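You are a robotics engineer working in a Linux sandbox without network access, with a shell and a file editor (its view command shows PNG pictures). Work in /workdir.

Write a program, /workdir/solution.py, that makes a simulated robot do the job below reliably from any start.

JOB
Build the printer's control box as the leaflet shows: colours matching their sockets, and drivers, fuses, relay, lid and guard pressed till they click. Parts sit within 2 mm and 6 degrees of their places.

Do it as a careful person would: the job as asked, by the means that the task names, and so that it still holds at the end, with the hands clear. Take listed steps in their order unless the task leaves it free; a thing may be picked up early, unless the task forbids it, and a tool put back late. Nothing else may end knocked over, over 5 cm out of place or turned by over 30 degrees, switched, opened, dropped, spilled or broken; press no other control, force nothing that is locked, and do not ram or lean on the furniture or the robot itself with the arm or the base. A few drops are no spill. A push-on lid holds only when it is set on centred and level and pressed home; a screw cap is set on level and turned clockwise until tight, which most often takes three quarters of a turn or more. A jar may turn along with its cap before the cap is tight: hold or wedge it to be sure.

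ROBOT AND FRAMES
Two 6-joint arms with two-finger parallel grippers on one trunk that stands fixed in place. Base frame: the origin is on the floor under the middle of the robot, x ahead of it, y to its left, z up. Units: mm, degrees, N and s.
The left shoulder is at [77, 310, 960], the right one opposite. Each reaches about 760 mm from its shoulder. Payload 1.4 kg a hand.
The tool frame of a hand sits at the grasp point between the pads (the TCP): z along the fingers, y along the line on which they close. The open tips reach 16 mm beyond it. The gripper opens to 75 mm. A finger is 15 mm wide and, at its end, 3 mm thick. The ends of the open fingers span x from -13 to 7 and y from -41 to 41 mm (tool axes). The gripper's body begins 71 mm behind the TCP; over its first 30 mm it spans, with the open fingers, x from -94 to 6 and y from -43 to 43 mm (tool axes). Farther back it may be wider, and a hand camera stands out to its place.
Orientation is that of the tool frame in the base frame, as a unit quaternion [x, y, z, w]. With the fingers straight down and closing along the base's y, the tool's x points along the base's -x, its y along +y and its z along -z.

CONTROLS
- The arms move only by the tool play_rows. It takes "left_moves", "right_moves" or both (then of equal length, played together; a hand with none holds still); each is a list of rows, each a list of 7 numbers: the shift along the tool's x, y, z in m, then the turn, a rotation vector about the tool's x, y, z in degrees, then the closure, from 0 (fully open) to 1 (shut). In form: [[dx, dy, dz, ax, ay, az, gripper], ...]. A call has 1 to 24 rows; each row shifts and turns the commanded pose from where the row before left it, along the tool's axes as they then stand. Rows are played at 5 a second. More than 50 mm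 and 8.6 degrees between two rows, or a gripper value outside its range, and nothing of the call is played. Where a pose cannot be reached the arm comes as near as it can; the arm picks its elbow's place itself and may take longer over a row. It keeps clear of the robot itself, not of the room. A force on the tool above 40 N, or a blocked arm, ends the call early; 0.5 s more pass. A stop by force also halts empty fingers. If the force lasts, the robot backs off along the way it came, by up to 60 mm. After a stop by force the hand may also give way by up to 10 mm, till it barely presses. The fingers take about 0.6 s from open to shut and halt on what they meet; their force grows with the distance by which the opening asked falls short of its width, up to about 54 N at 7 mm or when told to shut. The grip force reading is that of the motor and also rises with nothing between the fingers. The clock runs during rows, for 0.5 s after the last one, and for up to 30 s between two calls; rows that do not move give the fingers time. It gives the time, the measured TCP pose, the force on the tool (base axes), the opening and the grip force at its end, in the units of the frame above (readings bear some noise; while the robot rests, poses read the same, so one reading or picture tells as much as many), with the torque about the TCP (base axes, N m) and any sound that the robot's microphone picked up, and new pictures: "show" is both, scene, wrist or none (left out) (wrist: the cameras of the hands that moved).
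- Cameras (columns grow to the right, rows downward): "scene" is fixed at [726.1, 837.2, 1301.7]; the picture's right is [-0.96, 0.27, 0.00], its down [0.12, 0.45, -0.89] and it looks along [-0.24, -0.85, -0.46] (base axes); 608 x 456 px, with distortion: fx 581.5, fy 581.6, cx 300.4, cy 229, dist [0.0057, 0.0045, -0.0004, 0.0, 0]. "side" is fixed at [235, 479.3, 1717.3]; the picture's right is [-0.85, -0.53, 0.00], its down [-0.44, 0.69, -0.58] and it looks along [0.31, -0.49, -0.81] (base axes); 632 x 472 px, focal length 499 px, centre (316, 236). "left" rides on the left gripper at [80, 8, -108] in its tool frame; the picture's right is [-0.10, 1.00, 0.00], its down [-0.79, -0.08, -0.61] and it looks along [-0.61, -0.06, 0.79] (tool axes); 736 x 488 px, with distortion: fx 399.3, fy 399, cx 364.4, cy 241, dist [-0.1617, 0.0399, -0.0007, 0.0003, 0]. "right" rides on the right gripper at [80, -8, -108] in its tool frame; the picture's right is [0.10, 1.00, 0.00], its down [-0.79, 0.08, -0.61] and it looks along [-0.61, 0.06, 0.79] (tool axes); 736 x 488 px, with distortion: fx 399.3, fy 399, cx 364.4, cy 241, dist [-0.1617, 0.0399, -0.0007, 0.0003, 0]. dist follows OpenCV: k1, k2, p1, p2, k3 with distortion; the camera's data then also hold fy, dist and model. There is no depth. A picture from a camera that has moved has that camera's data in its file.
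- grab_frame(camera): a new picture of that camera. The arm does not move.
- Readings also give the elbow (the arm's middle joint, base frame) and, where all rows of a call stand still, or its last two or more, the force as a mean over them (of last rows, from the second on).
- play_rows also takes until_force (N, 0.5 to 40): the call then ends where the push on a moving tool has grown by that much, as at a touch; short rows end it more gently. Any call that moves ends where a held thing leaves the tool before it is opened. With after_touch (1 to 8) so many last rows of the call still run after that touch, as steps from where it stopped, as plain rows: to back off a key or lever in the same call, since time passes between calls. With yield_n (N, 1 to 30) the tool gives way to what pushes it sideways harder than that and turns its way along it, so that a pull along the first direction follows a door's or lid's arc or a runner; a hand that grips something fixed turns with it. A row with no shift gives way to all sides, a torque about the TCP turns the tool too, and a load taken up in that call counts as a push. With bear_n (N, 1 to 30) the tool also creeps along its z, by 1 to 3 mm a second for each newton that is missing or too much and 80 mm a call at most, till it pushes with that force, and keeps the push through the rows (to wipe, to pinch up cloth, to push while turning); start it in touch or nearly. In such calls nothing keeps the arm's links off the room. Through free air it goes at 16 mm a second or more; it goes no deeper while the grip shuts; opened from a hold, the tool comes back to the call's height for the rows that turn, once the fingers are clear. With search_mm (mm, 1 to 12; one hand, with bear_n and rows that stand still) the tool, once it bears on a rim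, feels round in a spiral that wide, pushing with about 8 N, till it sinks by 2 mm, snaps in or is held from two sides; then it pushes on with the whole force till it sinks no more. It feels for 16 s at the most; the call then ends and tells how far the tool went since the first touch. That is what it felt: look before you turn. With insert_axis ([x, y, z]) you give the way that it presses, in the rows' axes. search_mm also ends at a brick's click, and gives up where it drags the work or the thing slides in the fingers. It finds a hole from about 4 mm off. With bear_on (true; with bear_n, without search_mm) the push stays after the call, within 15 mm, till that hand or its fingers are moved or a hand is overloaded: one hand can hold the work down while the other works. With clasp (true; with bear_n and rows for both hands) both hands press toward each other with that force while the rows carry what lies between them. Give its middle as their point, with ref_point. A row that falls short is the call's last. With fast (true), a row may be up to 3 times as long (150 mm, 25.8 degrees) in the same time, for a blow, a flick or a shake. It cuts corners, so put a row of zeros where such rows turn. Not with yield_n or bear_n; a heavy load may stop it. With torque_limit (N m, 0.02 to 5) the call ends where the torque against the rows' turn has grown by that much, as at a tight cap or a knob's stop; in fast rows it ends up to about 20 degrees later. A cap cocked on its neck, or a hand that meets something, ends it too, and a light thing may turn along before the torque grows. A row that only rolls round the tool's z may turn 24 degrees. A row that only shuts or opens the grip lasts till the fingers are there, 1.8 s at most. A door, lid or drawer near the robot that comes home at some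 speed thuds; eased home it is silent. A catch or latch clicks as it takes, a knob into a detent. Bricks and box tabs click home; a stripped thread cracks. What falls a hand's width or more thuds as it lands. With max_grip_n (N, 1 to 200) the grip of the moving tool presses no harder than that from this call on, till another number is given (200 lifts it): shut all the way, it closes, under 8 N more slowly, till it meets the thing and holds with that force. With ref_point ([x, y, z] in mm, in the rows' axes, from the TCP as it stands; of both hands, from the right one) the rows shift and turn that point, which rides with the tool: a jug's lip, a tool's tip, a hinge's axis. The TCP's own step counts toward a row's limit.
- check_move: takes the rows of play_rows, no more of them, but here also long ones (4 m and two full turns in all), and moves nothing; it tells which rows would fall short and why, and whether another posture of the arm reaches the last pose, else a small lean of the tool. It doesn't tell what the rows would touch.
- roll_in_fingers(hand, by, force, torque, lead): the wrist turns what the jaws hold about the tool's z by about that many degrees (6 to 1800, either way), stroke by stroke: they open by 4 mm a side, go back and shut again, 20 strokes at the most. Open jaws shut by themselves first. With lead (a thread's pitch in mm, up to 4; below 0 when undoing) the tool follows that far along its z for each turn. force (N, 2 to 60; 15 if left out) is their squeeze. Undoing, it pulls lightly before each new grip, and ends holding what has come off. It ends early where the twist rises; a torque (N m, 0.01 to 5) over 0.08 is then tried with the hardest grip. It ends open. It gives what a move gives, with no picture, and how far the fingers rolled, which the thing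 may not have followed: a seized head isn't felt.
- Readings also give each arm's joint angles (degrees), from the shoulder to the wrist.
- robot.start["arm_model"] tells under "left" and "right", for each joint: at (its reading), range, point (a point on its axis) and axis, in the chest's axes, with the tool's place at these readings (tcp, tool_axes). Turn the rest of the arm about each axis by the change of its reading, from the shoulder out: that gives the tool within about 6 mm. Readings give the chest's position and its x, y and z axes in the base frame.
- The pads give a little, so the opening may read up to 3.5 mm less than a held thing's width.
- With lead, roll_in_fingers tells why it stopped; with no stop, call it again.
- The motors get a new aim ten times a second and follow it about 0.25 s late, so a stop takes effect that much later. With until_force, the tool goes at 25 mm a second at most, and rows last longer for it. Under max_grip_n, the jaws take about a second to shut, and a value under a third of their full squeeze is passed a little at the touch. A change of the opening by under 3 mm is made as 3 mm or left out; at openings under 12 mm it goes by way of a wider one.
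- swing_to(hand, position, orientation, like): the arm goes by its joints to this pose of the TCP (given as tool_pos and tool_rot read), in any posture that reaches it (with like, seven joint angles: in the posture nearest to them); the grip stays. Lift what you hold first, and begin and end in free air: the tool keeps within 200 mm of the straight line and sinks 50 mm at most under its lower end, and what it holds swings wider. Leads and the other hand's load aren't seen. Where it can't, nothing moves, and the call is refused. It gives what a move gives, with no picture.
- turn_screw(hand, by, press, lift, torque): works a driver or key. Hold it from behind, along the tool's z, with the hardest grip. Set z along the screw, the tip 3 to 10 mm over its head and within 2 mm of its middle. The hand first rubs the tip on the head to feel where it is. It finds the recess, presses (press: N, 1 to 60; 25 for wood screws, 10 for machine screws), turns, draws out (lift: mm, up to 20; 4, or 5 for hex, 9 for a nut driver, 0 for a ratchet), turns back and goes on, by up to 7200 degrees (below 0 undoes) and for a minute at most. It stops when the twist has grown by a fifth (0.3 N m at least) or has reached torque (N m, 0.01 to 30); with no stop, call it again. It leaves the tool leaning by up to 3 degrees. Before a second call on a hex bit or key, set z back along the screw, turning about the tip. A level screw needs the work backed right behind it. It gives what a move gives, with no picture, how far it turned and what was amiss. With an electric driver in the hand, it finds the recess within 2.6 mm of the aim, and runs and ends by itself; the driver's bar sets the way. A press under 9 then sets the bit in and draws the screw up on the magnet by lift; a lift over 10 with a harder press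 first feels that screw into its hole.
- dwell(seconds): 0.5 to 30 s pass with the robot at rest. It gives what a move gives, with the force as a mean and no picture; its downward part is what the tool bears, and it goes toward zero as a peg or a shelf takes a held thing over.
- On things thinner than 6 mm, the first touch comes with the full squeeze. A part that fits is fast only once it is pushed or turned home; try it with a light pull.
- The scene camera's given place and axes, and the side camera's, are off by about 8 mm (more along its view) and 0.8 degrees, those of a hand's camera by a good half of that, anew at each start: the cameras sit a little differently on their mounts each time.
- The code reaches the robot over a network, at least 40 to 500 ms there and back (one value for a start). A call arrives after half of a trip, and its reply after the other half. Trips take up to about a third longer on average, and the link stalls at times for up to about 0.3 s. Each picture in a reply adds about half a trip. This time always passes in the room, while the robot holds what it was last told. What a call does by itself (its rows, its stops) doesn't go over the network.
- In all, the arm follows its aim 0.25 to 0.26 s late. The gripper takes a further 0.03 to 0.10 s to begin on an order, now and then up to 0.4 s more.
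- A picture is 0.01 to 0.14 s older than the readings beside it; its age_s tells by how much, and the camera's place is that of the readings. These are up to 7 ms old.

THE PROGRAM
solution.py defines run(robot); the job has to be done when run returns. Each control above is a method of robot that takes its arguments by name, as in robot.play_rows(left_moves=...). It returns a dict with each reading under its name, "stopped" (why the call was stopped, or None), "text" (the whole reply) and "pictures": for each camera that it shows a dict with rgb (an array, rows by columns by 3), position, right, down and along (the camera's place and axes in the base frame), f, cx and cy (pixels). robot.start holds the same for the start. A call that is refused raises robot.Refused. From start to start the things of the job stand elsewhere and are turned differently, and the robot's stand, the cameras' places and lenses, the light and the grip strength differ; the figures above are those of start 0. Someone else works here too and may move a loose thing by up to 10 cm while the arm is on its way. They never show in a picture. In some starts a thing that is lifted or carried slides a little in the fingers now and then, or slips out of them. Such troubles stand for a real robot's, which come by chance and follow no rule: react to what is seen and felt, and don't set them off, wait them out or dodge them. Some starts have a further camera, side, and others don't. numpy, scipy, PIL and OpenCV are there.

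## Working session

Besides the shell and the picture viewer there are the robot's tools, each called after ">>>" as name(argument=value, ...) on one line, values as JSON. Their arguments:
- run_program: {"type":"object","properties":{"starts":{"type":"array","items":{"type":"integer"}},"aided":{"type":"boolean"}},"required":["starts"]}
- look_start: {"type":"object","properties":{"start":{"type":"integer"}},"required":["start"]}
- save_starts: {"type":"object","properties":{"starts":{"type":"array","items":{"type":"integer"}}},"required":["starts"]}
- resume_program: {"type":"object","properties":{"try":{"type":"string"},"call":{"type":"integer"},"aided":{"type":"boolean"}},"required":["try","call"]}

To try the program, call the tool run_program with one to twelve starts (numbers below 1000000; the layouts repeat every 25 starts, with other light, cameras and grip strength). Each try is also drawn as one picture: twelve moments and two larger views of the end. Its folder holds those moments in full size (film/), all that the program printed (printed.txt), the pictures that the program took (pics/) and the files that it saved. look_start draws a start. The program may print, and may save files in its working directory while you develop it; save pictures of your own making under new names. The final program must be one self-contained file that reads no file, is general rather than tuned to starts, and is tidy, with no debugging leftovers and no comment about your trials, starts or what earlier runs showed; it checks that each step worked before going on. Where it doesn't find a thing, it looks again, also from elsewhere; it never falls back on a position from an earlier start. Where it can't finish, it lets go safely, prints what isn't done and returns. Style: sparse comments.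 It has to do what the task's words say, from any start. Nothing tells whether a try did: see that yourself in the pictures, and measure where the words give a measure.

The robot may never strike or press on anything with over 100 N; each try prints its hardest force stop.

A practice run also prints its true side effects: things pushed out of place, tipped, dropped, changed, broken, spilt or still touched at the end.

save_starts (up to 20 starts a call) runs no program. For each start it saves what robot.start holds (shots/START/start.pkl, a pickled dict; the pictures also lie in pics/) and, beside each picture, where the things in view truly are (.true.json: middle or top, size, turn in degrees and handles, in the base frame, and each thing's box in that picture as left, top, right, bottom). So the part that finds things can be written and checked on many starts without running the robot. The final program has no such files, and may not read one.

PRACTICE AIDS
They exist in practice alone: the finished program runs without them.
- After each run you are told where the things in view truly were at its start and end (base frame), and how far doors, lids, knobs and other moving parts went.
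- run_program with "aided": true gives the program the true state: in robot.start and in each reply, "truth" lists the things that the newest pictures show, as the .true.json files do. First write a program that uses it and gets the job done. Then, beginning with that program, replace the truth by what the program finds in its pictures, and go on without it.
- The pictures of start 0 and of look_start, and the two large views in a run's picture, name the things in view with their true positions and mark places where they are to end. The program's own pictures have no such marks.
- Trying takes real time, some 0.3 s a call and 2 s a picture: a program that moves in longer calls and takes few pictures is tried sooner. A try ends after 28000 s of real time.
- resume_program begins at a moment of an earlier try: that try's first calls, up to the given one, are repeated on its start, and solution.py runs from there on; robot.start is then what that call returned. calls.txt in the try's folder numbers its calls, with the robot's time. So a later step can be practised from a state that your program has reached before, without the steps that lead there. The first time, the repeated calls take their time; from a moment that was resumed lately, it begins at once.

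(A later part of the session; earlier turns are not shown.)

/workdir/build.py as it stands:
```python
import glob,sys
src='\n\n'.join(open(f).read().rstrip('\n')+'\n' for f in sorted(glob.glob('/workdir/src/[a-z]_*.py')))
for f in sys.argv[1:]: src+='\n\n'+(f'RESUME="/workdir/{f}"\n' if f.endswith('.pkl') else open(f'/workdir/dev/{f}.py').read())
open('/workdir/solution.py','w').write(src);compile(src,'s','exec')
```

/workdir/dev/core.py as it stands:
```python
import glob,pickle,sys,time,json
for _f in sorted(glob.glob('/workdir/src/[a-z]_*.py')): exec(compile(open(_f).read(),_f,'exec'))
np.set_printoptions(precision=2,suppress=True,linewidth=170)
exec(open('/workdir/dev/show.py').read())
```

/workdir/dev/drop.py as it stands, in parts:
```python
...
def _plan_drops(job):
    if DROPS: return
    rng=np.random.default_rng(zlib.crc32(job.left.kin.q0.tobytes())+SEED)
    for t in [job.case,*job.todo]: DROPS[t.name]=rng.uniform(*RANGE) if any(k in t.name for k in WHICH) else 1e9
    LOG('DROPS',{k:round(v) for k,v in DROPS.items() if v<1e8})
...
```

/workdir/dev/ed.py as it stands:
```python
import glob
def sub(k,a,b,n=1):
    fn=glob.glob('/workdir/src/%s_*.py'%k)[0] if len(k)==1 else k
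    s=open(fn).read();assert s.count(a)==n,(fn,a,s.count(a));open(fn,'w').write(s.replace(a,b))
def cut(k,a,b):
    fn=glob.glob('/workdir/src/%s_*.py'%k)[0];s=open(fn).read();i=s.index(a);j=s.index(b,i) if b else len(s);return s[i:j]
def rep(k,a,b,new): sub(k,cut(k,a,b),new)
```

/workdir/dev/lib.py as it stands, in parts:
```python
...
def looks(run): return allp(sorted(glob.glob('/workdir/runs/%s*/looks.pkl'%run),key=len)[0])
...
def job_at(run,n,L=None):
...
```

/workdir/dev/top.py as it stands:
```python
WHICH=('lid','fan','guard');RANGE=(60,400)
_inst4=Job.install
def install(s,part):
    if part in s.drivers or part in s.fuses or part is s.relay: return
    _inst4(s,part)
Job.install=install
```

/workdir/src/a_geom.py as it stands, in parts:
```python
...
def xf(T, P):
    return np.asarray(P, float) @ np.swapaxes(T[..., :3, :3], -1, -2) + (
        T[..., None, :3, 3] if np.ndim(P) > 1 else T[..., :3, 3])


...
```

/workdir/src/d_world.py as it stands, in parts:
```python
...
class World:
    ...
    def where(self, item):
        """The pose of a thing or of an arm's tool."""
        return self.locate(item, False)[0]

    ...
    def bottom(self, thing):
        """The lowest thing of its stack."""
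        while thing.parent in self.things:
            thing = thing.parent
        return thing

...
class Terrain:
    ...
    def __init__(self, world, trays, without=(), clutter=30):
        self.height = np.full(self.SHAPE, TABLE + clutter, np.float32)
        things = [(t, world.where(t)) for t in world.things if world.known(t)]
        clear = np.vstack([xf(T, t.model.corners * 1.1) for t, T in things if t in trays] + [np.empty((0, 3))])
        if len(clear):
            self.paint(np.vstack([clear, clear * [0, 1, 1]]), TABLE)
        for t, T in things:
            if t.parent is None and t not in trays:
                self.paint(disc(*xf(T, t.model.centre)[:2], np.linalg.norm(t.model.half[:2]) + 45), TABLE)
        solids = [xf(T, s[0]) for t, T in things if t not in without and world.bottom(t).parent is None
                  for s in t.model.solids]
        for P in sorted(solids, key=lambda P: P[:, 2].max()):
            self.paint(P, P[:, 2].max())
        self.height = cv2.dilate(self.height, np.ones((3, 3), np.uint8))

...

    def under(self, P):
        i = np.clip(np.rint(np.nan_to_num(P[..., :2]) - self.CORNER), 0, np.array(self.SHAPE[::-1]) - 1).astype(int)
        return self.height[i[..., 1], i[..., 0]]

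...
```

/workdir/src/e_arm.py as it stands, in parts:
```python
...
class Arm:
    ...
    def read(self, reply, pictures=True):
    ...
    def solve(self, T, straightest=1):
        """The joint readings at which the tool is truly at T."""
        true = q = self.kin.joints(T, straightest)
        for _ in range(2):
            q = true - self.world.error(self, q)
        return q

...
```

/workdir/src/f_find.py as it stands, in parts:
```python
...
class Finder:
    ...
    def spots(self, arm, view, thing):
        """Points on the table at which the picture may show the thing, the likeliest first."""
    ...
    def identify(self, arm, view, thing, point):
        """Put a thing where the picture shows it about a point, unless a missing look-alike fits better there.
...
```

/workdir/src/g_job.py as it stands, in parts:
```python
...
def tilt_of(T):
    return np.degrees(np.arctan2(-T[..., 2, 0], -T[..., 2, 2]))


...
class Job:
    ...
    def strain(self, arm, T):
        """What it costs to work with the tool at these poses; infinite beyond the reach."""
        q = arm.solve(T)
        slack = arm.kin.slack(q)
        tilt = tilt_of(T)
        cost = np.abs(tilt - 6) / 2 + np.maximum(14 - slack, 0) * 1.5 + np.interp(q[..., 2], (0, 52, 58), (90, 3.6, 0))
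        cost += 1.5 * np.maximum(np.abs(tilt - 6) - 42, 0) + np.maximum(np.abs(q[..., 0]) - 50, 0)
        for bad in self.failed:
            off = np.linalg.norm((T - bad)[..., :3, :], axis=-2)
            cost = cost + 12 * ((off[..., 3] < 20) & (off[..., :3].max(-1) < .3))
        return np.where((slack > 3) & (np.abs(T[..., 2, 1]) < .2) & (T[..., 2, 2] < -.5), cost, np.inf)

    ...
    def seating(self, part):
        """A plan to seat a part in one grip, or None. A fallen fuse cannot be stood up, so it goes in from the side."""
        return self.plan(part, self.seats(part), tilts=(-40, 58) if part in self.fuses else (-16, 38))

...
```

View /workdir/v/a.png

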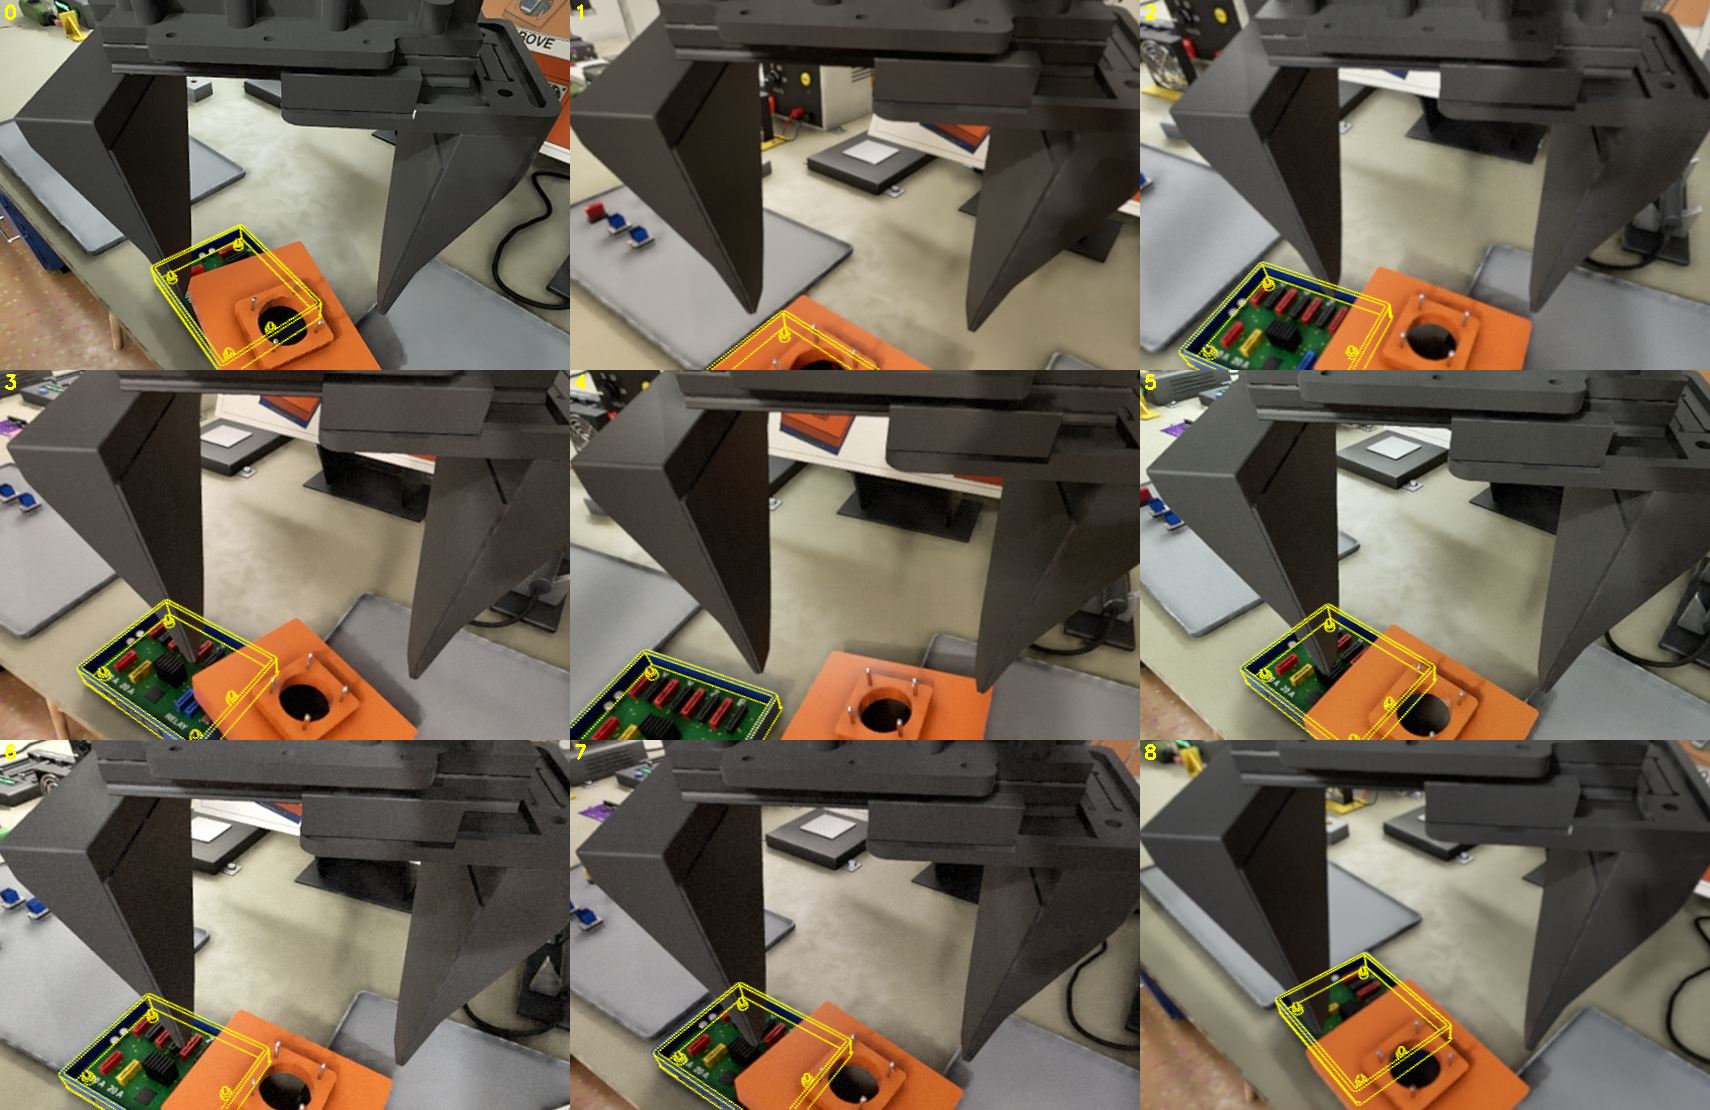

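```bash
cd /workdir; python - <<'EOF'
exec(open('dev/ed.py').read())
rep('d','        solids = [xf(T, s[0]) for t, T in things if t not in without','    def under(','''        solids = [(xf(T, s[0]), T[:3, 2]) for t, T in things if t not in without and world.bottom(t).parent is None
                  for s in t.model.solids]
        for P, up in sorted(solids, key=lambda s: s[0][:, 2].max()):
            if .7 < up[2] < .9998 and np.ptp(P, axis=0).max() > 30:
                self.paint_slope(P, up)
            else:
                self.paint(P, P[:, 2].max())
        self.height = cv2.dilate(self.height, np.ones((3, 3), np.uint8))

    def paint(self, P, z):
        cv2.fillConvexPoly(self.height, cv2.convexHull(np.int32(np.rint(P[:, :2] - self.CORNER))), float(z))

    def paint_slope(self, P, up):
        before = self.height.copy()
        self.paint(P, 0)
        y, x = np.nonzero(self.height == 0)
        top = ((P @ up).max() - (np.c_[x, y] + self.CORNER) @ up[:2]) / up[2]
        self.height[y, x] = np.maximum(before[y, x], np.minimum(top, P[:, 2].max()))

''')
sub('g','''        return np.where((slack > 3) & (np.abs(T[..., 2, 1]) < .2) & (T[..., 2, 2] < -.5), cost, np.inf)''','''        askew = np.abs(T[..., 2, 1])
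        cost += 300 * np.maximum(askew - .2, 0)
        return np.where((slack > 3) & (askew < .35) & (T[..., 2, 2] < -.5), cost, np.inf)''')
EOF
cat > dev/t64.py <<'EOF'
exec(open('/workdir/dev/lib.py').read())
for s in (67,68,69,72,73,74,75,77,78):
    run='061_start%d'%s;L=looks(run);n=len(L)-1
    j,a,v=job_at(run,n,L);w=j.world;j.lid.plan=1
    for t,r in zip(j.trays,(0,1)): pass
    j.lid.T=None
    sp=j.finder.spots(a,v,j.lid)
    lead=j.finder.identify(a,v,j.lid,sp[0]);T=j.lid.T;t0=time.time();p=j.seating(j.lid)
    print(s,xf(T,j.lid.model.centre).round(),T[2,:3],None if p is None else (p.arm.name,p.opening,tilt_of(T@p.grasp).round(),p.grasp[:3,3],p.arm.solve(T@p.grasp).round()),time.time()-t0)
EOF
python dev/t64.py
```

```text
67 [346. -41. 797.] [0.2  0.04 0.98] ('right', np.int64(69), np.float64(3.0), array([ 0.1 ,  2.27, 48.29]), array([ 34.,  29., 107.,  34.,  84.,  51.])) 0.05510544776916504
68 [467.   2. 795.] [-0.03 -0.06  1.  ] ('left', np.int64(69), np.float64(12.0), array([-0.02,  2.83, 48.29]), array([35., 57., 57., 56., 95., 34.])) 0.05357766151428223
69 [ 390. -188.  788.] [0.11 0.03 0.99] ('right', np.int64(69), np.float64(4.0), array([ 0.04,  2.26, 48.21]), array([ 13.,  30., 107.,  39.,  83.,  15.])) 0.05879497528076172
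72 [457. -76. 787.] [0.11 0.06 0.99] ('right', np.int64(69), np.float64(12.0), array([ 0.13,  4.14, 48.52]), array([27., 43., 84., 41., 95., 41.])) 0.05710196495056152
73 [ 438. -203.  784.] [-0.15  0.01  0.99] ('right', np.int64(69), np.float64(6.0), array([-0.06,  2.25, 48.23]), array([ 20.,  42.,  88.,  45., 102.,  14.])) 0.05350971221923828
74 [417. -60. 792.] [ 0.13 -0.08  0.99] ('right', np.int64(69), np.float64(14.0), array([ 0.09,  2.8 , 48.44]), array([32., 36., 96., 33., 90., 28.])) 0.0606844425201416
75 [ 471. -112.  789.] [0.12 0.04 0.99] ('right', np.int64(69), np.float64(10.0), array([ 0.11,  3.51, 48.46]), array([20., 46., 80., 43., 86., 18.])) 0.05527138710021973
77 [457. -72. 790.] [0.12 0.06 0.99] ('right', np.int64(69), np.float64(12.0), array([ 0.15,  4.14, 48.55]), array([28., 43., 84., 37., 88., 30.])) 0.05744767189025879
78 [358. -60. 793.] [ 0.14 -0.09  0.99] ('right', np.int64(69), np.float64(8.0), array([ 0.02,  1.62, 48.05]), array([ 36.,  30., 106.,  33.,  91.,  41.])) 0.05484485626220703
```

```bash
cd /workdir; python - <<'EOF'
s=open('dev/drop.py').read().replace("rng.uniform(*RANGE)","rng.uniform(*RANGES.get(t.name,RANGE))")+"\nRANGES={'case':(30,170),'board':(60,400),'lid':(60,380),'fan':(100,500),'guard':(100,500)}\n"
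open('dev/drop.py','w').write(s)
s=open('dev/top.py').read().replace("WHICH=('lid','fan','guard')","WHICH=('case','board','lid','fan','guard')")
open('dev/top.py','w').write(s)
EOF
python build.py show hooks drop top
```

```text
(no output)
```

>>> run_program(starts=[79,80,81,82,83,84,85,86,87,88,89,90])

```text
start 79: the program ran to its end; ended at 691 s after 244 calls; force stops 0; side effects: none; picture: runs/062_start79/film.png
truly, at the start (base frame, mm): controller case middle [611.0, -3.0, 761.0], turned 172.0 degrees; main board middle [533.0, 196.0, 765.0], turned -86.0 degrees; case fan middle [465.0, -396.0, 759.0], turned -164.0 degrees; stepper driver middle [489.0, 333.0, 765.0], turned -86.0 degrees; stepper driver middle [492.0, 291.0, 765.0], turned -86.0 degrees; stepper driver middle [554.0, 338.0, 765.0], turned -86.0 degrees; stepper driver middle [557.0, 296.0, 765.0], turned -86.0 degrees; blade fuse middle [486.0, 381.0, 764.0], turned -86.0 degrees; blade fuse middle [551.0, 385.0, 764.0], turned -86.0 degrees; relay middle [631.0, -351.0, 758.0], turned -66.0 degrees; case lid middle [510.0, -206.0, 781.0], turned -89.0 degrees; fan guard middle [548.0, -321.0, 758.0], turned -89.0 degrees; lid tray middle [507.0, -284.0, 754.0], turned -89.0 degrees; board tray middle [523.0, 273.0, 755.0], turned -86.0 degrees
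truly, at the end (base frame, mm): controller case middle [456.0, 25.0, 761.0], turned -90.0 degrees; main board middle [456.0, 25.0, 772.0], turned -90.0 degrees; case fan middle [456.0, 25.0, 811.0], turned 90.0 degrees; stepper driver middle [489.0, 333.0, 765.0], turned -86.0 degrees; stepper driver middle [492.0, 291.0, 765.0], turned -86.0 degrees; stepper driver middle [554.0, 338.0, 765.0], turned -86.0 degrees; stepper driver middle [557.0, 296.0, 765.0], turned -86.0 degrees; blade fuse middle [486.0, 381.0, 764.0], turned -86.0 degrees; blade fuse middle [551.0, 385.0, 764.0], turned -86.0 degrees; relay middle [631.0, -351.0, 758.0], turned -66.0 degrees; case lid middle [456.0, 25.0, 795.0], turned -90.0 degrees; fan guard middle [456.0, 25.0, 821.0], turned -90.0 degrees; lid tray middle [507.0, -284.0, 754.0], turned -89.0 degrees; board tray middle [523.0, 273.0, 755.0], turned -86.0 degrees; red lead middle [533.0, -520.0, 752.0]; green lead middle [533.0, -588.0, 752.0]
truly, parts that move: brass insert slides from 0 (shut) to 3 (open) mm: 0 at the start, 0 to 0 on the way, 0 at the end
Again with the board: test drop.
Again with the board: test drop.
Again with the lid: the lid lies elsewhere.
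Again with the lid: test drop.
Again with the fan: test drop.
Again with the guard: test drop.
The control box is built.
t 691.4

start 80: the program ran to its end; ended at 675 s after 238 calls; force stops 0; side effects: none; picture: runs/062_start80/film.png
truly, at the start (base frame, mm): controller case middle [404.0, 60.0, 761.0], turned 55.0 degrees; main board middle [422.0, 254.0, 765.0], turned -85.0 degrees; case fan middle [386.0, -328.0, 759.0], turned -93.0 degrees; stepper driver middle [375.0, 390.0, 765.0], turned -85.0 degrees; stepper driver middle [379.0, 349.0, 765.0], turned -85.0 degrees; stepper driver middle [439.0, 396.0, 765.0], turned -85.0 degrees; stepper driver middle [443.0, 354.0, 765.0], turned -85.0 degrees; blade fuse middle [370.0, 438.0, 764.0], turned -85.0 degrees; blade fuse middle [435.0, 444.0, 764.0], turned -85.0 degrees; relay middle [457.0, -401.0, 758.0], turned -171.0 degrees; case lid middle [377.0, -192.0, 781.0], turned -60.0 degrees; fan guard middle [450.0, -329.0, 758.0], turned -68.0 degrees; lid tray middle [405.0, -209.0, 754.0], turned -89.0 degrees; board tray middle [410.0, 331.0, 755.0], turned -85.0 degrees; brass insert middle [580.0, 390.0, 772.0], slid to 0.0 (shut 0.0, open 3.0); sensor block middle [580.0, 390.0, 761.0], turned -82.0 degrees
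truly, at the end (base frame, mm): controller case middle [356.0, 49.0, 761.0], turned -98.0 degrees; main board middle [357.0, 49.0, 772.0], turned -98.0 degrees; case fan middle [357.0, 49.0, 811.0], turned -98.0 degrees; stepper driver middle [375.0, 390.0, 765.0], turned -85.0 degrees; stepper driver middle [379.0, 349.0, 765.0], turned -85.0 degrees; stepper driver middle [439.0, 396.0, 765.0], turned -85.0 degrees; stepper driver middle [443.0, 354.0, 765.0], turned -85.0 degrees; blade fuse middle [370.0, 438.0, 764.0], turned -85.0 degrees; blade fuse middle [435.0, 444.0, 764.0], turned -85.0 degrees; relay middle [457.0, -401.0, 758.0], turned -171.0 degrees; case lid middle [356.0, 49.0, 795.0], turned -98.0 degrees; fan guard middle [356.0, 49.0, 821.0], turned -98.0 degrees; board tray middle [410.0, 331.0, 755.0], turned -85.0 degrees; red lead middle [433.0, -470.0, 752.0]; green lead middle [433.0, -538.0, 752.0]; lid tray middle [405.0, -209.0, 754.0], turned -89.0 degrees
truly, parts that move: brass insert slides from 0 (shut) to 3 (open) mm: 0 at the start, 0 to 0 on the way, 0 at the end; test fan turns from 0 (shut) to 360 (open) degrees: 0 at the start, 0 to 0 on the way, 0 at the end
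Again with the board: test drop.
Again with the board: test drop.
Again with the lid: test drop.
Again with the fan: test drop.
Again with the guard: test drop.
The control box is built.
t 674.5

start 81: the program ran to its end; ended at 793 s after 272 calls; force stops 0; side effects: none; picture: runs/062_start81/film.png
truly, at the start (base frame, mm): controller case middle [411.0, -39.0, 761.0], turned -89.0 degrees; main board middle [387.0, 133.0, 765.0], turned -88.0 degrees; case fan middle [334.0, -430.0, 759.0], turned 150.0 degrees; stepper driver middle [347.0, 271.0, 765.0], turned -88.0 degrees; stepper driver middle [348.0, 229.0, 765.0], turned -88.0 degrees; stepper driver middle [412.0, 274.0, 765.0], turned -88.0 degrees; stepper driver middle [413.0, 232.0, 765.0], turned -88.0 degrees; blade fuse middle [345.0, 319.0, 764.0], turned -88.0 degrees; blade fuse middle [410.0, 321.0, 764.0], turned -88.0 degrees; relay middle [483.0, -507.0, 758.0], turned 98.0 degrees; case lid middle [384.0, -217.0, 781.0], turned 33.0 degrees; fan guard middle [361.0, -335.0, 758.0], turned -51.0 degrees; board tray middle [379.0, 210.0, 755.0], turned -88.0 degrees; lid tray middle [370.0, -301.0, 754.0], turned -86.0 degrees; brass insert middle [530.0, 290.0, 772.0], slid to 0.0 (shut 0.0, open 3.0); sensor block middle [530.0, 290.0, 761.0], turned -82.0 degrees
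truly, at the end (base frame, mm): controller case middle [323.0, -28.0, 761.0], turned -95.0 degrees; main board middle [323.0, -28.0, 772.0], turned -95.0 degrees; case fan middle [322.0, -28.0, 811.0], turned 175.0 degrees; stepper driver middle [347.0, 271.0, 765.0], turned -88.0 degrees; stepper driver middle [348.0, 229.0, 765.0], turned -88.0 degrees; stepper driver middle [412.0, 274.0, 765.0], turned -88.0 degrees; stepper driver middle [413.0, 232.0, 765.0], turned -88.0 degrees; blade fuse middle [345.0, 319.0, 764.0], turned -88.0 degrees; blade fuse middle [410.0, 321.0, 764.0], turned -88.0 degrees; relay middle [483.0, -507.0, 758.0], turned 98.0 degrees; case lid middle [323.0, -28.0, 795.0], turned 85.0 degrees; fan guard middle [323.0, -28.0, 821.0], turned -5.0 degrees; lid tray middle [370.0, -301.0, 754.0], turned -86.0 degrees; red lead middle [383.0, -570.0, 752.0]; board tray middle [379.0, 210.0, 755.0], turned -88.0 degrees; red plug middle [474.0, -553.0, 755.0], turned 1.0 degrees
truly, parts that move: brass insert slides from 0 (shut) to 3 (open) mm: 0 at the start, 0 to 0 on the way, 0 at the end; test fan turns from 0 (shut) to 360 (open) degrees: 0 at the start, 0 to 0 on the way, 0 at the end; cell charger test button slides from 0 (shut) to 3 (open) mm: -0 at the start, -0 to -0 on the way, -0 at the end; fume extractor power switch turns from -7 (shut) to 7 (open) degrees: -7 at the start, -7 to -7 on the way, -7 at the end
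Again with the board: test drop.
Again with the board: test drop.
Again with the lid: test drop.
Again with the fan: test drop.
Again with the guard: test drop.
The control box is built.
t 792.6

start 82: the program ran to its end; ended at 628 s after 246 calls; force stops 0; side effects: none; picture: runs/062_start82/film.png
truly, at the start (base frame, mm): controller case middle [540.0, -40.0, 761.0], turned -167.0 degrees; main board middle [520.0, 143.0, 765.0], turned -97.0 degrees; case fan middle [481.0, -388.0, 759.0], turned 156.0 degrees; stepper driver middle [501.0, 286.0, 765.0], turned -97.0 degrees; stepper driver middle [497.0, 244.0, 765.0], turned -97.0 degrees; stepper driver middle [566.0, 279.0, 765.0], turned -97.0 degrees; stepper driver middle [561.0, 237.0, 765.0], turned -97.0 degrees; blade fuse middle [507.0, 333.0, 764.0], turned -97.0 degrees; blade fuse middle [572.0, 326.0, 764.0], turned -97.0 degrees; relay middle [470.0, -458.0, 762.0], turned 143.0 degrees; case lid middle [527.0, -242.0, 781.0], turned -93.0 degrees; fan guard middle [560.0, -405.0, 758.0], turned 143.0 degrees; lid tray middle [519.0, -320.0, 754.0], turned -93.0 degrees; board tray middle [524.0, 221.0, 755.0], turned -97.0 degrees; battery cell middle [660.0, 440.0, 759.0], turned 0.0 degrees
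truly, at the end (base frame, mm): controller case middle [469.0, -13.0, 761.0], turned -97.0 degrees; main board middle [468.0, -13.0, 772.0], turned -97.0 degrees; case fan middle [468.0, -13.0, 811.0], turned 83.0 degrees; stepper driver middle [501.0, 286.0, 765.0], turned -97.0 degrees; stepper driver middle [497.0, 244.0, 765.0], turned -97.0 degrees; stepper driver middle [566.0, 279.0, 765.0], turned -97.0 degrees; stepper driver middle [561.0, 237.0, 765.0], turned -97.0 degrees; blade fuse middle [507.0, 333.0, 764.0], turned -97.0 degrees; blade fuse middle [572.0, 326.0, 764.0], turned -97.0 degrees; relay middle [470.0, -458.0, 762.0], turned 149.0 degrees; case lid middle [469.0, -13.0, 795.0], turned -97.0 degrees; fan guard middle [469.0, -13.0, 821.0], turned 173.0 degrees; lid tray middle [519.0, -320.0, 754.0], turned -93.0 degrees; board tray middle [524.0, 221.0, 755.0], turned -97.0 degrees; red lead middle [533.0, -570.0, 752.0]; green lead middle [533.0, -638.0, 752.0]
truly, parts that move: brass insert slides from 0 (shut) to 3 (open) mm: 0 at the start, 0 to 0 on the way, 0 at the end
Again with the board: test drop.
Again with the lid: the right arm was stopped: stopped in row 8 (right hand): the held thing left the tool; the commanded pose is now the measured one.
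Again with the lid: test drop.
Again with the fan: test drop.
Again with the guard: test drop.
The control box is built.
t 628.0

start 83: the program ran to its end; ended at 844 s after 287 calls; force stops 0; side effects: none; picture: runs/062_start83/film.png
truly, at the start (base frame, mm): controller case middle [598.0, -17.0, 761.0], turned -77.0 degrees; main board middle [522.0, 191.0, 765.0], turned -94.0 degrees; case fan middle [484.0, -334.0, 759.0], turned -87.0 degrees; stepper driver middle [497.0, 333.0, 765.0], turned -94.0 degrees; stepper driver middle [494.0, 291.0, 765.0], turned -94.0 degrees; stepper driver middle [562.0, 329.0, 765.0], turned -94.0 degrees; stepper driver middle [559.0, 287.0, 765.0], turned -94.0 degrees; blade fuse middle [500.0, 381.0, 764.0], turned -94.0 degrees; blade fuse middle [565.0, 376.0, 764.0], turned -94.0 degrees; relay middle [600.0, -385.0, 762.0], turned 130.0 degrees; case lid middle [543.0, -236.0, 781.0], turned 13.0 degrees; fan guard middle [494.0, -418.0, 758.0], turned -56.0 degrees; lid tray middle [521.0, -294.0, 754.0], turned -87.0 degrees; board tray middle [522.0, 269.0, 755.0], turned -94.0 degrees
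truly, at the end (base frame, mm): controller case middle [457.0, 18.0, 761.0], turned -91.0 degrees; main board middle [457.0, 18.0, 772.0], turned -91.0 degrees; case fan middle [457.0, 18.0, 811.0], turned 180.0 degrees; stepper driver middle [497.0, 333.0, 765.0], turned -94.0 degrees; stepper driver middle [494.0, 291.0, 765.0], turned -94.0 degrees; stepper driver middle [562.0, 329.0, 765.0], turned -94.0 degrees; stepper driver middle [559.0, 287.0, 765.0], turned -94.0 degrees; blade fuse middle [500.0, 381.0, 764.0], turned -94.0 degrees; blade fuse middle [565.0, 376.0, 764.0], turned -94.0 degrees; relay middle [600.0, -385.0, 762.0], turned 136.0 degrees; case lid middle [457.0, 18.0, 795.0], turned 89.0 degrees; fan guard middle [457.0, 18.0, 821.0], turned -90.0 degrees; lid tray middle [521.0, -294.0, 754.0], turned -87.0 degrees; board tray middle [522.0, 269.0, 755.0], turned -94.0 degrees; red lead middle [533.0, -520.0, 752.0]; green lead middle [533.0, -588.0, 752.0]
truly, parts that move: brass insert slides from 0 (shut) to 3 (open) mm: 0 at the start, 0 to 0 on the way, 0 at the end; fume extractor power switch turns from -7 (shut) to 7 (open) degrees: -7 at the start, -7 to -7 on the way, -7 at the end
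Again with the board: test drop.
Again with the board: test drop.
Again with the lid: test drop.
Again with the fan: test drop.
Again with the guard: test drop.
The control box is built.
t 843.4

start 84: the program ran to its end; ended at 637 s after 231 calls; force stops 0; side effects: none; picture: runs/062_start84/film.png
truly, at the start (base frame, mm): controller case middle [513.0, 6.0, 761.0], turned -15.0 degrees; main board middle [486.0, 196.0, 765.0], turned -89.0 degrees; case fan middle [518.0, -448.0, 755.0], turned 1.0 degrees; stepper driver middle [449.0, 335.0, 765.0], turned -89.0 degrees; stepper driver middle [449.0, 293.0, 765.0], turned -89.0 degrees; stepper driver middle [514.0, 336.0, 765.0], turned -89.0 degrees; stepper driver middle [514.0, 294.0, 765.0], turned -89.0 degrees; blade fuse middle [448.0, 383.0, 764.0], turned -89.0 degrees; blade fuse middle [513.0, 384.0, 764.0], turned -89.0 degrees; relay middle [484.0, -386.0, 762.0], turned 73.0 degrees; case lid middle [470.0, -163.0, 781.0], turned -92.0 degrees; fan guard middle [413.0, -375.0, 758.0], turned -27.0 degrees; red lead middle [483.0, -520.0, 752.0]; green lead middle [483.0, -588.0, 752.0]; lid tray middle [463.0, -241.0, 754.0], turned -92.0 degrees; red plug middle [574.0, -503.0, 755.0], turned 1.0 degrees
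truly, at the end (base frame, mm): controller case middle [418.0, 26.0, 761.0], turned -82.0 degrees; main board middle [418.0, 26.0, 772.0], turned -82.0 degrees; case fan middle [418.0, 26.0, 811.0], turned 98.0 degrees; stepper driver middle [449.0, 335.0, 765.0], turned -89.0 degrees; stepper driver middle [449.0, 293.0, 765.0], turned -89.0 degrees; stepper driver middle [514.0, 336.0, 765.0], turned -89.0 degrees; stepper driver middle [514.0, 294.0, 765.0], turned -89.0 degrees; blade fuse middle [448.0, 383.0, 764.0], turned -89.0 degrees; blade fuse middle [513.0, 384.0, 764.0], turned -89.0 degrees; relay middle [484.0, -386.0, 762.0], turned 72.0 degrees; case lid middle [418.0, 26.0, 795.0], turned -82.0 degrees; fan guard middle [418.0, 26.0, 821.0], turned 98.0 degrees; red lead middle [483.0, -520.0, 752.0]; lid tray middle [463.0, -241.0, 754.0], turned -92.0 degrees; board tray middle [480.0, 274.0, 755.0], turned -89.0 degrees; green lead middle [483.0, -588.0, 752.0]
truly, parts that move: brass insert slides from 0 (shut) to 3 (open) mm: 0 at the start, 0 to 0 on the way, 0 at the end
Again with the board: test drop.
Again with the board: test drop.
Again with the lid: test drop.
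Again with the fan: test drop.
Again with the guard: test drop.
The control box is built.
t 637.3

start 85: the program ran to its end; ended at 647 s after 245 calls; force stops 0; side effects: none; picture: runs/062_start85/film.png
truly, at the start (base frame, mm): controller case middle [485.0, -49.0, 761.0], turned 7.0 degrees; main board middle [456.0, 143.0, 765.0], turned -89.0 degrees; case fan middle [433.0, -363.0, 759.0], turned 46.0 degrees; stepper driver middle [419.0, 283.0, 765.0], turned -89.0 degrees; stepper driver middle [420.0, 241.0, 765.0], turned -89.0 degrees; stepper driver middle [484.0, 284.0, 765.0], turned -89.0 degrees; stepper driver middle [485.0, 242.0, 765.0], turned -89.0 degrees; blade fuse middle [418.0, 330.0, 764.0], turned -89.0 degrees; blade fuse middle [483.0, 331.0, 764.0], turned -89.0 degrees; relay middle [591.0, -366.0, 758.0], turned 159.0 degrees; case lid middle [424.0, -235.0, 781.0], turned 103.0 degrees; fan guard middle [515.0, -350.0, 758.0], turned 149.0 degrees; lid tray middle [451.0, -325.0, 754.0], turned -89.0 degrees; board tray middle [450.0, 221.0, 755.0], turned -89.0 degrees; battery cell middle [610.0, 440.0, 759.0], turned 0.0 degrees; battery cell middle [620.0, 475.0, 759.0], turned 0.0 degrees
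truly, at the end (base frame, mm): controller case middle [388.0, -22.0, 761.0], turned -90.0 degrees; main board middle [388.0, -22.0, 772.0], turned -90.0 degrees; case fan middle [388.0, -22.0, 811.0], turned 0.0 degrees; stepper driver middle [419.0, 283.0, 765.0], turned -89.0 degrees; stepper driver middle [420.0, 241.0, 765.0], turned -89.0 degrees; stepper driver middle [484.0, 284.0, 765.0], turned -89.0 degrees; stepper driver middle [485.0, 242.0, 765.0], turned -89.0 degrees; blade fuse middle [418.0, 330.0, 764.0], turned -89.0 degrees; blade fuse middle [483.0, 331.0, 764.0], turned -89.0 degrees; relay middle [591.0, -366.0, 758.0], turned 159.0 degrees; case lid middle [388.0, -22.0, 795.0], turned 90.0 degrees; fan guard middle [388.0, -22.0, 821.0], turned -90.0 degrees; lid tray middle [451.0, -325.0, 754.0], turned -89.0 degrees; board tray middle [450.0, 221.0, 755.0], turned -89.0 degrees; red lead middle [483.0, -570.0, 752.0]; green lead middle [483.0, -638.0, 752.0]
truly, parts that move: brass insert slides from 0 (shut) to 3 (open) mm: 0 at the start, 0 to 0 on the way, 0 at the end
Again with the board: test drop.
Again with the board: test drop.
Again with the lid: test drop.
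Again with the fan: test drop.
Again with the guard: test drop.
The control box is built.
t 647.1

start 86: the program ran to its end; ended at 704 s after 269 calls; force stops 0; side effects: none; picture: runs/062_start86/film.png
truly, at the start (base frame, mm): controller case middle [456.0, 36.0, 761.0], turned -151.0 degrees; main board middle [466.0, 247.0, 765.0], turned -94.0 degrees; case fan middle [451.0, -318.0, 759.0], turned -32.0 degrees; stepper driver middle [442.0, 390.0, 765.0], turned -94.0 degrees; stepper driver middle [438.0, 348.0, 765.0], turned -94.0 degrees; stepper driver middle [506.0, 385.0, 765.0], turned -94.0 degrees; stepper driver middle [503.0, 343.0, 765.0], turned -94.0 degrees; blade fuse middle [445.0, 437.0, 764.0], turned -94.0 degrees; blade fuse middle [510.0, 432.0, 764.0], turned -94.0 degrees; relay middle [546.0, -375.0, 762.0], turned 132.0 degrees; case lid middle [433.0, -141.0, 781.0], turned -41.0 degrees; fan guard middle [512.0, -272.0, 758.0], turned -87.0 degrees; red lead middle [483.0, -470.0, 752.0]; green lead middle [483.0, -538.0, 752.0]; lid tray middle [470.0, -236.0, 754.0], turned -87.0 degrees; board tray middle [467.0, 325.0, 755.0], turned -94.0 degrees
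truly, at the end (base frame, mm): controller case middle [415.0, 32.0, 761.0], turned -97.0 degrees; main board middle [415.0, 32.0, 772.0], turned -97.0 degrees; case fan middle [415.0, 32.0, 811.0], turned -7.0 degrees; stepper driver middle [442.0, 390.0, 765.0], turned -94.0 degrees; stepper driver middle [438.0, 348.0, 765.0], turned -94.0 degrees; stepper driver middle [507.0, 385.0, 765.0], turned -94.0 degrees; stepper driver middle [503.0, 343.0, 765.0], turned -94.0 degrees; blade fuse middle [445.0, 437.0, 764.0], turned -94.0 degrees; blade fuse middle [510.0, 432.0, 764.0], turned -94.0 degrees; relay middle [546.0, -375.0, 762.0], turned 136.0 degrees; case lid middle [415.0, 32.0, 795.0], turned -97.0 degrees; fan guard middle [415.0, 32.0, 821.0], turned -97.0 degrees; red lead middle [483.0, -470.0, 752.0]; board tray middle [467.0, 325.0, 755.0], turned -94.0 degrees; green lead middle [483.0, -538.0, 752.0]; lid tray middle [470.0, -236.0, 754.0], turned -87.0 degrees
truly, parts that move: brass insert slides from 0 (shut) to 3 (open) mm: 0 at the start, 0 to 0 on the way, 0 at the end
Again with the board: test drop.
Again with the board: test drop.
Again with the lid: test drop.
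Again with the fan: test drop.
Again with the guard: test drop.
The control box is built.
t 704.1

start 87: the program ran to its end; ended at 726 s after 261 calls; force stops 0; side effects: none; picture: runs/062_start87/film.png
truly, at the start (base frame, mm): controller case middle [526.0, -32.0, 761.0], turned 159.0 degrees; main board middle [412.0, 206.0, 765.0], turned -96.0 degrees; case fan middle [435.0, -322.0, 759.0], turned -110.0 degrees; stepper driver middle [390.0, 348.0, 765.0], turned -96.0 degrees; stepper driver middle [386.0, 307.0, 765.0], turned -96.0 degrees; stepper driver middle [455.0, 342.0, 765.0], turned -96.0 degrees; stepper driver middle [451.0, 300.0, 765.0], turned -96.0 degrees; blade fuse middle [395.0, 396.0, 764.0], turned -96.0 degrees; blade fuse middle [460.0, 390.0, 764.0], turned -96.0 degrees; relay middle [472.0, -422.0, 762.0], turned -6.0 degrees; case lid middle [417.0, -209.0, 781.0], turned -88.0 degrees; fan guard middle [396.0, -421.0, 758.0], turned -169.0 degrees; board tray middle [414.0, 284.0, 755.0], turned -96.0 degrees; lid tray middle [416.0, -287.0, 754.0], turned -88.0 degrees; brass insert middle [580.0, 340.0, 772.0], slid to 0.0 (shut 0.0, open 3.0); soldering iron middle [675.0, -240.0, 789.0], turned -90.0 degrees
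truly, at the end (base frame, mm): controller case middle [364.0, 6.0, 761.0], turned -97.0 degrees; main board middle [363.0, 6.0, 772.0], turned -97.0 degrees; case fan middle [363.0, 6.0, 811.0], turned -97.0 degrees; stepper driver middle [390.0, 348.0, 765.0], turned -96.0 degrees; stepper driver middle [386.0, 307.0, 765.0], turned -96.0 degrees; stepper driver middle [455.0, 342.0, 765.0], turned -96.0 degrees; stepper driver middle [451.0, 300.0, 765.0], turned -96.0 degrees; blade fuse middle [395.0, 396.0, 764.0], turned -96.0 degrees; blade fuse middle [460.0, 390.0, 764.0], turned -96.0 degrees; relay middle [472.0, -422.0, 762.0], turned -19.0 degrees; case lid middle [364.0, 6.0, 795.0], turned -97.0 degrees; fan guard middle [364.0, 6.0, 821.0], turned -96.0 degrees; lid tray middle [416.0, -287.0, 754.0], turned -88.0 degrees; board tray middle [414.0, 284.0, 755.0], turned -96.0 degrees; red lead middle [433.0, -520.0, 752.0]; green lead middle [433.0, -588.0, 752.0]
truly, parts that move: brass insert slides from 0 (shut) to 3 (open) mm: 0 at the start, 0 to 0 on the way, 0 at the end; cell charger test button slides from 0 (shut) to 3 (open) mm: -0 at the start, -0 to -0 on the way, -0 at the end; test fan turns from 0 (shut) to 360 (open) degrees: 0 at the start, 0 to 0 on the way, 0 at the end
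Again with the board: test drop.
Again with the board: test drop.
Again with the lid: test drop.
Again with the fan: test drop.
Again with the guard: test drop.
The control box is built.
t 726.2

start 88: the program ran to its end; ended at 1121 s after 373 calls; force stops 0; side effects: none; picture: runs/062_start88/film.png
truly, at the start (base frame, mm): controller case middle [519.0, -11.0, 761.0], turned -16.0 degrees; main board middle [466.0, 160.0, 765.0], turned -89.0 degrees; case fan middle [468.0, -369.0, 759.0], turned -43.0 degrees; stepper driver middle [429.0, 299.0, 765.0], turned -89.0 degrees; stepper driver middle [430.0, 257.0, 765.0], turned -89.0 degrees; stepper driver middle [494.0, 300.0, 765.0], turned -89.0 degrees; stepper driver middle [495.0, 258.0, 765.0], turned -89.0 degrees; blade fuse middle [429.0, 347.0, 764.0], turned -89.0 degrees; blade fuse middle [494.0, 348.0, 764.0], turned -89.0 degrees; relay middle [429.0, -422.0, 762.0], turned 131.0 degrees; case lid middle [483.0, -171.0, 781.0], turned -176.0 degrees; fan guard middle [505.0, -308.0, 758.0], turned -91.0 degrees; board tray middle [460.0, 238.0, 755.0], turned -89.0 degrees; lid tray middle [465.0, -270.0, 754.0], turned -91.0 degrees; battery cell middle [610.0, 490.0, 759.0], turned 0.0 degrees; battery cell middle [620.0, 525.0, 759.0], turned 0.0 degrees
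truly, at the end (base frame, mm): controller case middle [402.0, -2.0, 761.0], turned -90.0 degrees; main board middle [402.0, -2.0, 772.0], turned -90.0 degrees; case fan middle [402.0, -2.0, 811.0], turned 0.0 degrees; stepper driver middle [429.0, 299.0, 765.0], turned -89.0 degrees; stepper driver middle [430.0, 257.0, 765.0], turned -89.0 degrees; stepper driver middle [494.0, 300.0, 765.0], turned -89.0 degrees; stepper driver middle [495.0, 258.0, 765.0], turned -89.0 degrees; blade fuse middle [429.0, 347.0, 764.0], turned -89.0 degrees; blade fuse middle [494.0, 348.0, 764.0], turned -89.0 degrees; relay middle [429.0, -422.0, 762.0], turned 160.0 degrees; case lid middle [402.0, -2.0, 795.0], turned -90.0 degrees; fan guard middle [402.0, -2.0, 821.0], turned 0.0 degrees; lid tray middle [465.0, -270.0, 754.0], turned -91.0 degrees; red lead middle [483.0, -520.0, 752.0]; board tray middle [460.0, 238.0, 755.0], turned -89.0 degrees; green lead middle [483.0, -588.0, 752.0]
truly, parts that move: brass insert slides from 0 (shut) to 3 (open) mm: 0 at the start, 0 to 0 on the way, 0 at the end; test fan turns from 0 (shut) to 360 (open) degrees: 0 at the start, 0 to 0 on the way, 0 at the end
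Again with the board: test drop.
Again with the board: test drop.
Again with the lid: test drop.
Again with the fan: test drop.
GAVE UP fan not found: fan
Again with the guard: test drop.
The control box is built.
t 1120.5

start 89: the program ran to its end; ended at 790 s after 273 calls; force stops 0; side effects: none; picture: runs/062_start89/film.png
truly, at the start (base frame, mm): controller case middle [418.0, -34.0, 761.0], turned 155.0 degrees; main board middle [425.0, 158.0, 765.0], turned -83.0 degrees; case fan middle [388.0, -439.0, 759.0], turned -101.0 degrees; stepper driver middle [374.0, 293.0, 765.0], turned -83.0 degrees; stepper driver middle [379.0, 251.0, 765.0], turned -83.0 degrees; stepper driver middle [438.0, 300.0, 765.0], turned -83.0 degrees; stepper driver middle [443.0, 259.0, 765.0], turned -83.0 degrees; blade fuse middle [368.0, 340.0, 764.0], turned -83.0 degrees; blade fuse middle [433.0, 348.0, 764.0], turned -83.0 degrees; relay middle [550.0, -520.0, 761.0], turned -97.0 degrees; case lid middle [435.0, -232.0, 781.0], turned -159.0 degrees; fan guard middle [396.0, -348.0, 758.0], turned 124.0 degrees; board tray middle [411.0, 235.0, 755.0], turned -83.0 degrees; lid tray middle [415.0, -327.0, 754.0], turned -88.0 degrees; brass insert middle [580.0, 290.0, 772.0], slid to 0.0 (shut 0.0, open 3.0); sensor block middle [580.0, 290.0, 761.0], turned -82.0 degrees
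truly, at the end (base frame, mm): controller case middle [350.0, -14.0, 761.0], turned -89.0 degrees; main board middle [350.0, -14.0, 772.0], turned -89.0 degrees; case fan middle [350.0, -15.0, 811.0], turned -89.0 degrees; stepper driver middle [374.0, 293.0, 765.0], turned -83.0 degrees; stepper driver middle [379.0, 251.0, 765.0], turned -83.0 degrees; stepper driver middle [438.0, 300.0, 765.0], turned -83.0 degrees; stepper driver middle [443.0, 259.0, 765.0], turned -83.0 degrees; blade fuse middle [368.0, 340.0, 764.0], turned -83.0 degrees; blade fuse middle [433.0, 348.0, 764.0], turned -83.0 degrees; relay middle [550.0, -520.0, 761.0], turned -97.0 degrees; case lid middle [350.0, -14.0, 795.0], turned -89.0 degrees; fan guard middle [350.0, -14.0, 821.0], turned 91.0 degrees; lid tray middle [415.0, -327.0, 754.0], turned -88.0 degrees; board tray middle [411.0, 235.0, 755.0], turned -83.0 degrees; red lead middle [433.0, -570.0, 752.0]; green lead middle [433.0, -638.0, 752.0]
truly, parts that move: brass insert slides from 0 (shut) to 3 (open) mm: 0 at the start, 0 to 0 on the way, 0 at the end; cell charger test button slides from 0 (shut) to 3 (open) mm: -0 at the start, -0 to -0 on the way, -0 at the end
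Again with the board: test drop.
Again with the board: test drop.
Again with the lid: test drop.
Again with the fan: test drop.
Again with the guard: test drop.
The control box is built.
t 789.8

start 90: the program ran to its end; ended at 741 s after 245 calls; force stops 0; side effects: none; picture: runs/062_start90/film.png
truly, at the start (base frame, mm): controller case middle [545.0, 95.0, 761.0], turned -173.0 degrees; main board middle [453.0, 290.0, 765.0], turned -92.0 degrees; case fan middle [422.0, -363.0, 755.0], turned 30.0 degrees; stepper driver middle [422.0, 431.0, 765.0], turned -92.0 degrees; stepper driver middle [421.0, 389.0, 765.0], turned -92.0 degrees; stepper driver middle [487.0, 429.0, 765.0], turned -92.0 degrees; stepper driver middle [486.0, 387.0, 765.0], turned -92.0 degrees; blade fuse middle [424.0, 479.0, 764.0], turned -92.0 degrees; blade fuse middle [489.0, 477.0, 764.0], turned -92.0 degrees; relay middle [420.0, -319.0, 758.0], turned 78.0 degrees; case lid middle [470.0, -65.0, 781.0], turned -90.0 degrees; fan guard middle [496.0, -211.0, 758.0], turned 135.0 degrees; red lead middle [483.0, -420.0, 752.0]; green lead middle [483.0, -488.0, 752.0]; board tray middle [450.0, 368.0, 755.0], turned -92.0 degrees; blue lead middle [483.0, -556.0, 752.0]
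truly, at the end (base frame, mm): controller case middle [397.0, 99.0, 761.0], turned -89.0 degrees; main board middle [397.0, 99.0, 772.0], turned -89.0 degrees; case fan middle [397.0, 98.0, 811.0], turned -179.0 degrees; stepper driver middle [422.0, 431.0, 765.0], turned -92.0 degrees; stepper driver middle [421.0, 389.0, 765.0], turned -92.0 degrees; stepper driver middle [487.0, 429.0, 765.0], turned -92.0 degrees; stepper driver middle [486.0, 387.0, 765.0], turned -92.0 degrees; blade fuse middle [424.0, 479.0, 764.0], turned -92.0 degrees; blade fuse middle [489.0, 477.0, 764.0], turned -92.0 degrees; relay middle [420.0, -319.0, 758.0], turned 67.0 degrees; case lid middle [397.0, 99.0, 795.0], turned -89.0 degrees; fan guard middle [397.0, 99.0, 821.0], turned -179.0 degrees; board tray middle [450.0, 368.0, 755.0], turned -92.0 degrees; red lead middle [483.0, -420.0, 752.0]; green lead middle [483.0, -488.0, 752.0]; blue lead middle [483.0, -556.0, 752.0]
truly, parts that move: brass insert slides from 0 (shut) to 3 (open) mm: 0 at the start, 0 to 0 on the way, 0 at the end
Again with the board: test drop.
Again with the board: test drop.
Again with the lid: test drop.
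Again with the fan: test drop.
Again with the guard: test drop.
Again with the guard: the guard is not where it was.
The control box is built.
t 740.7
```

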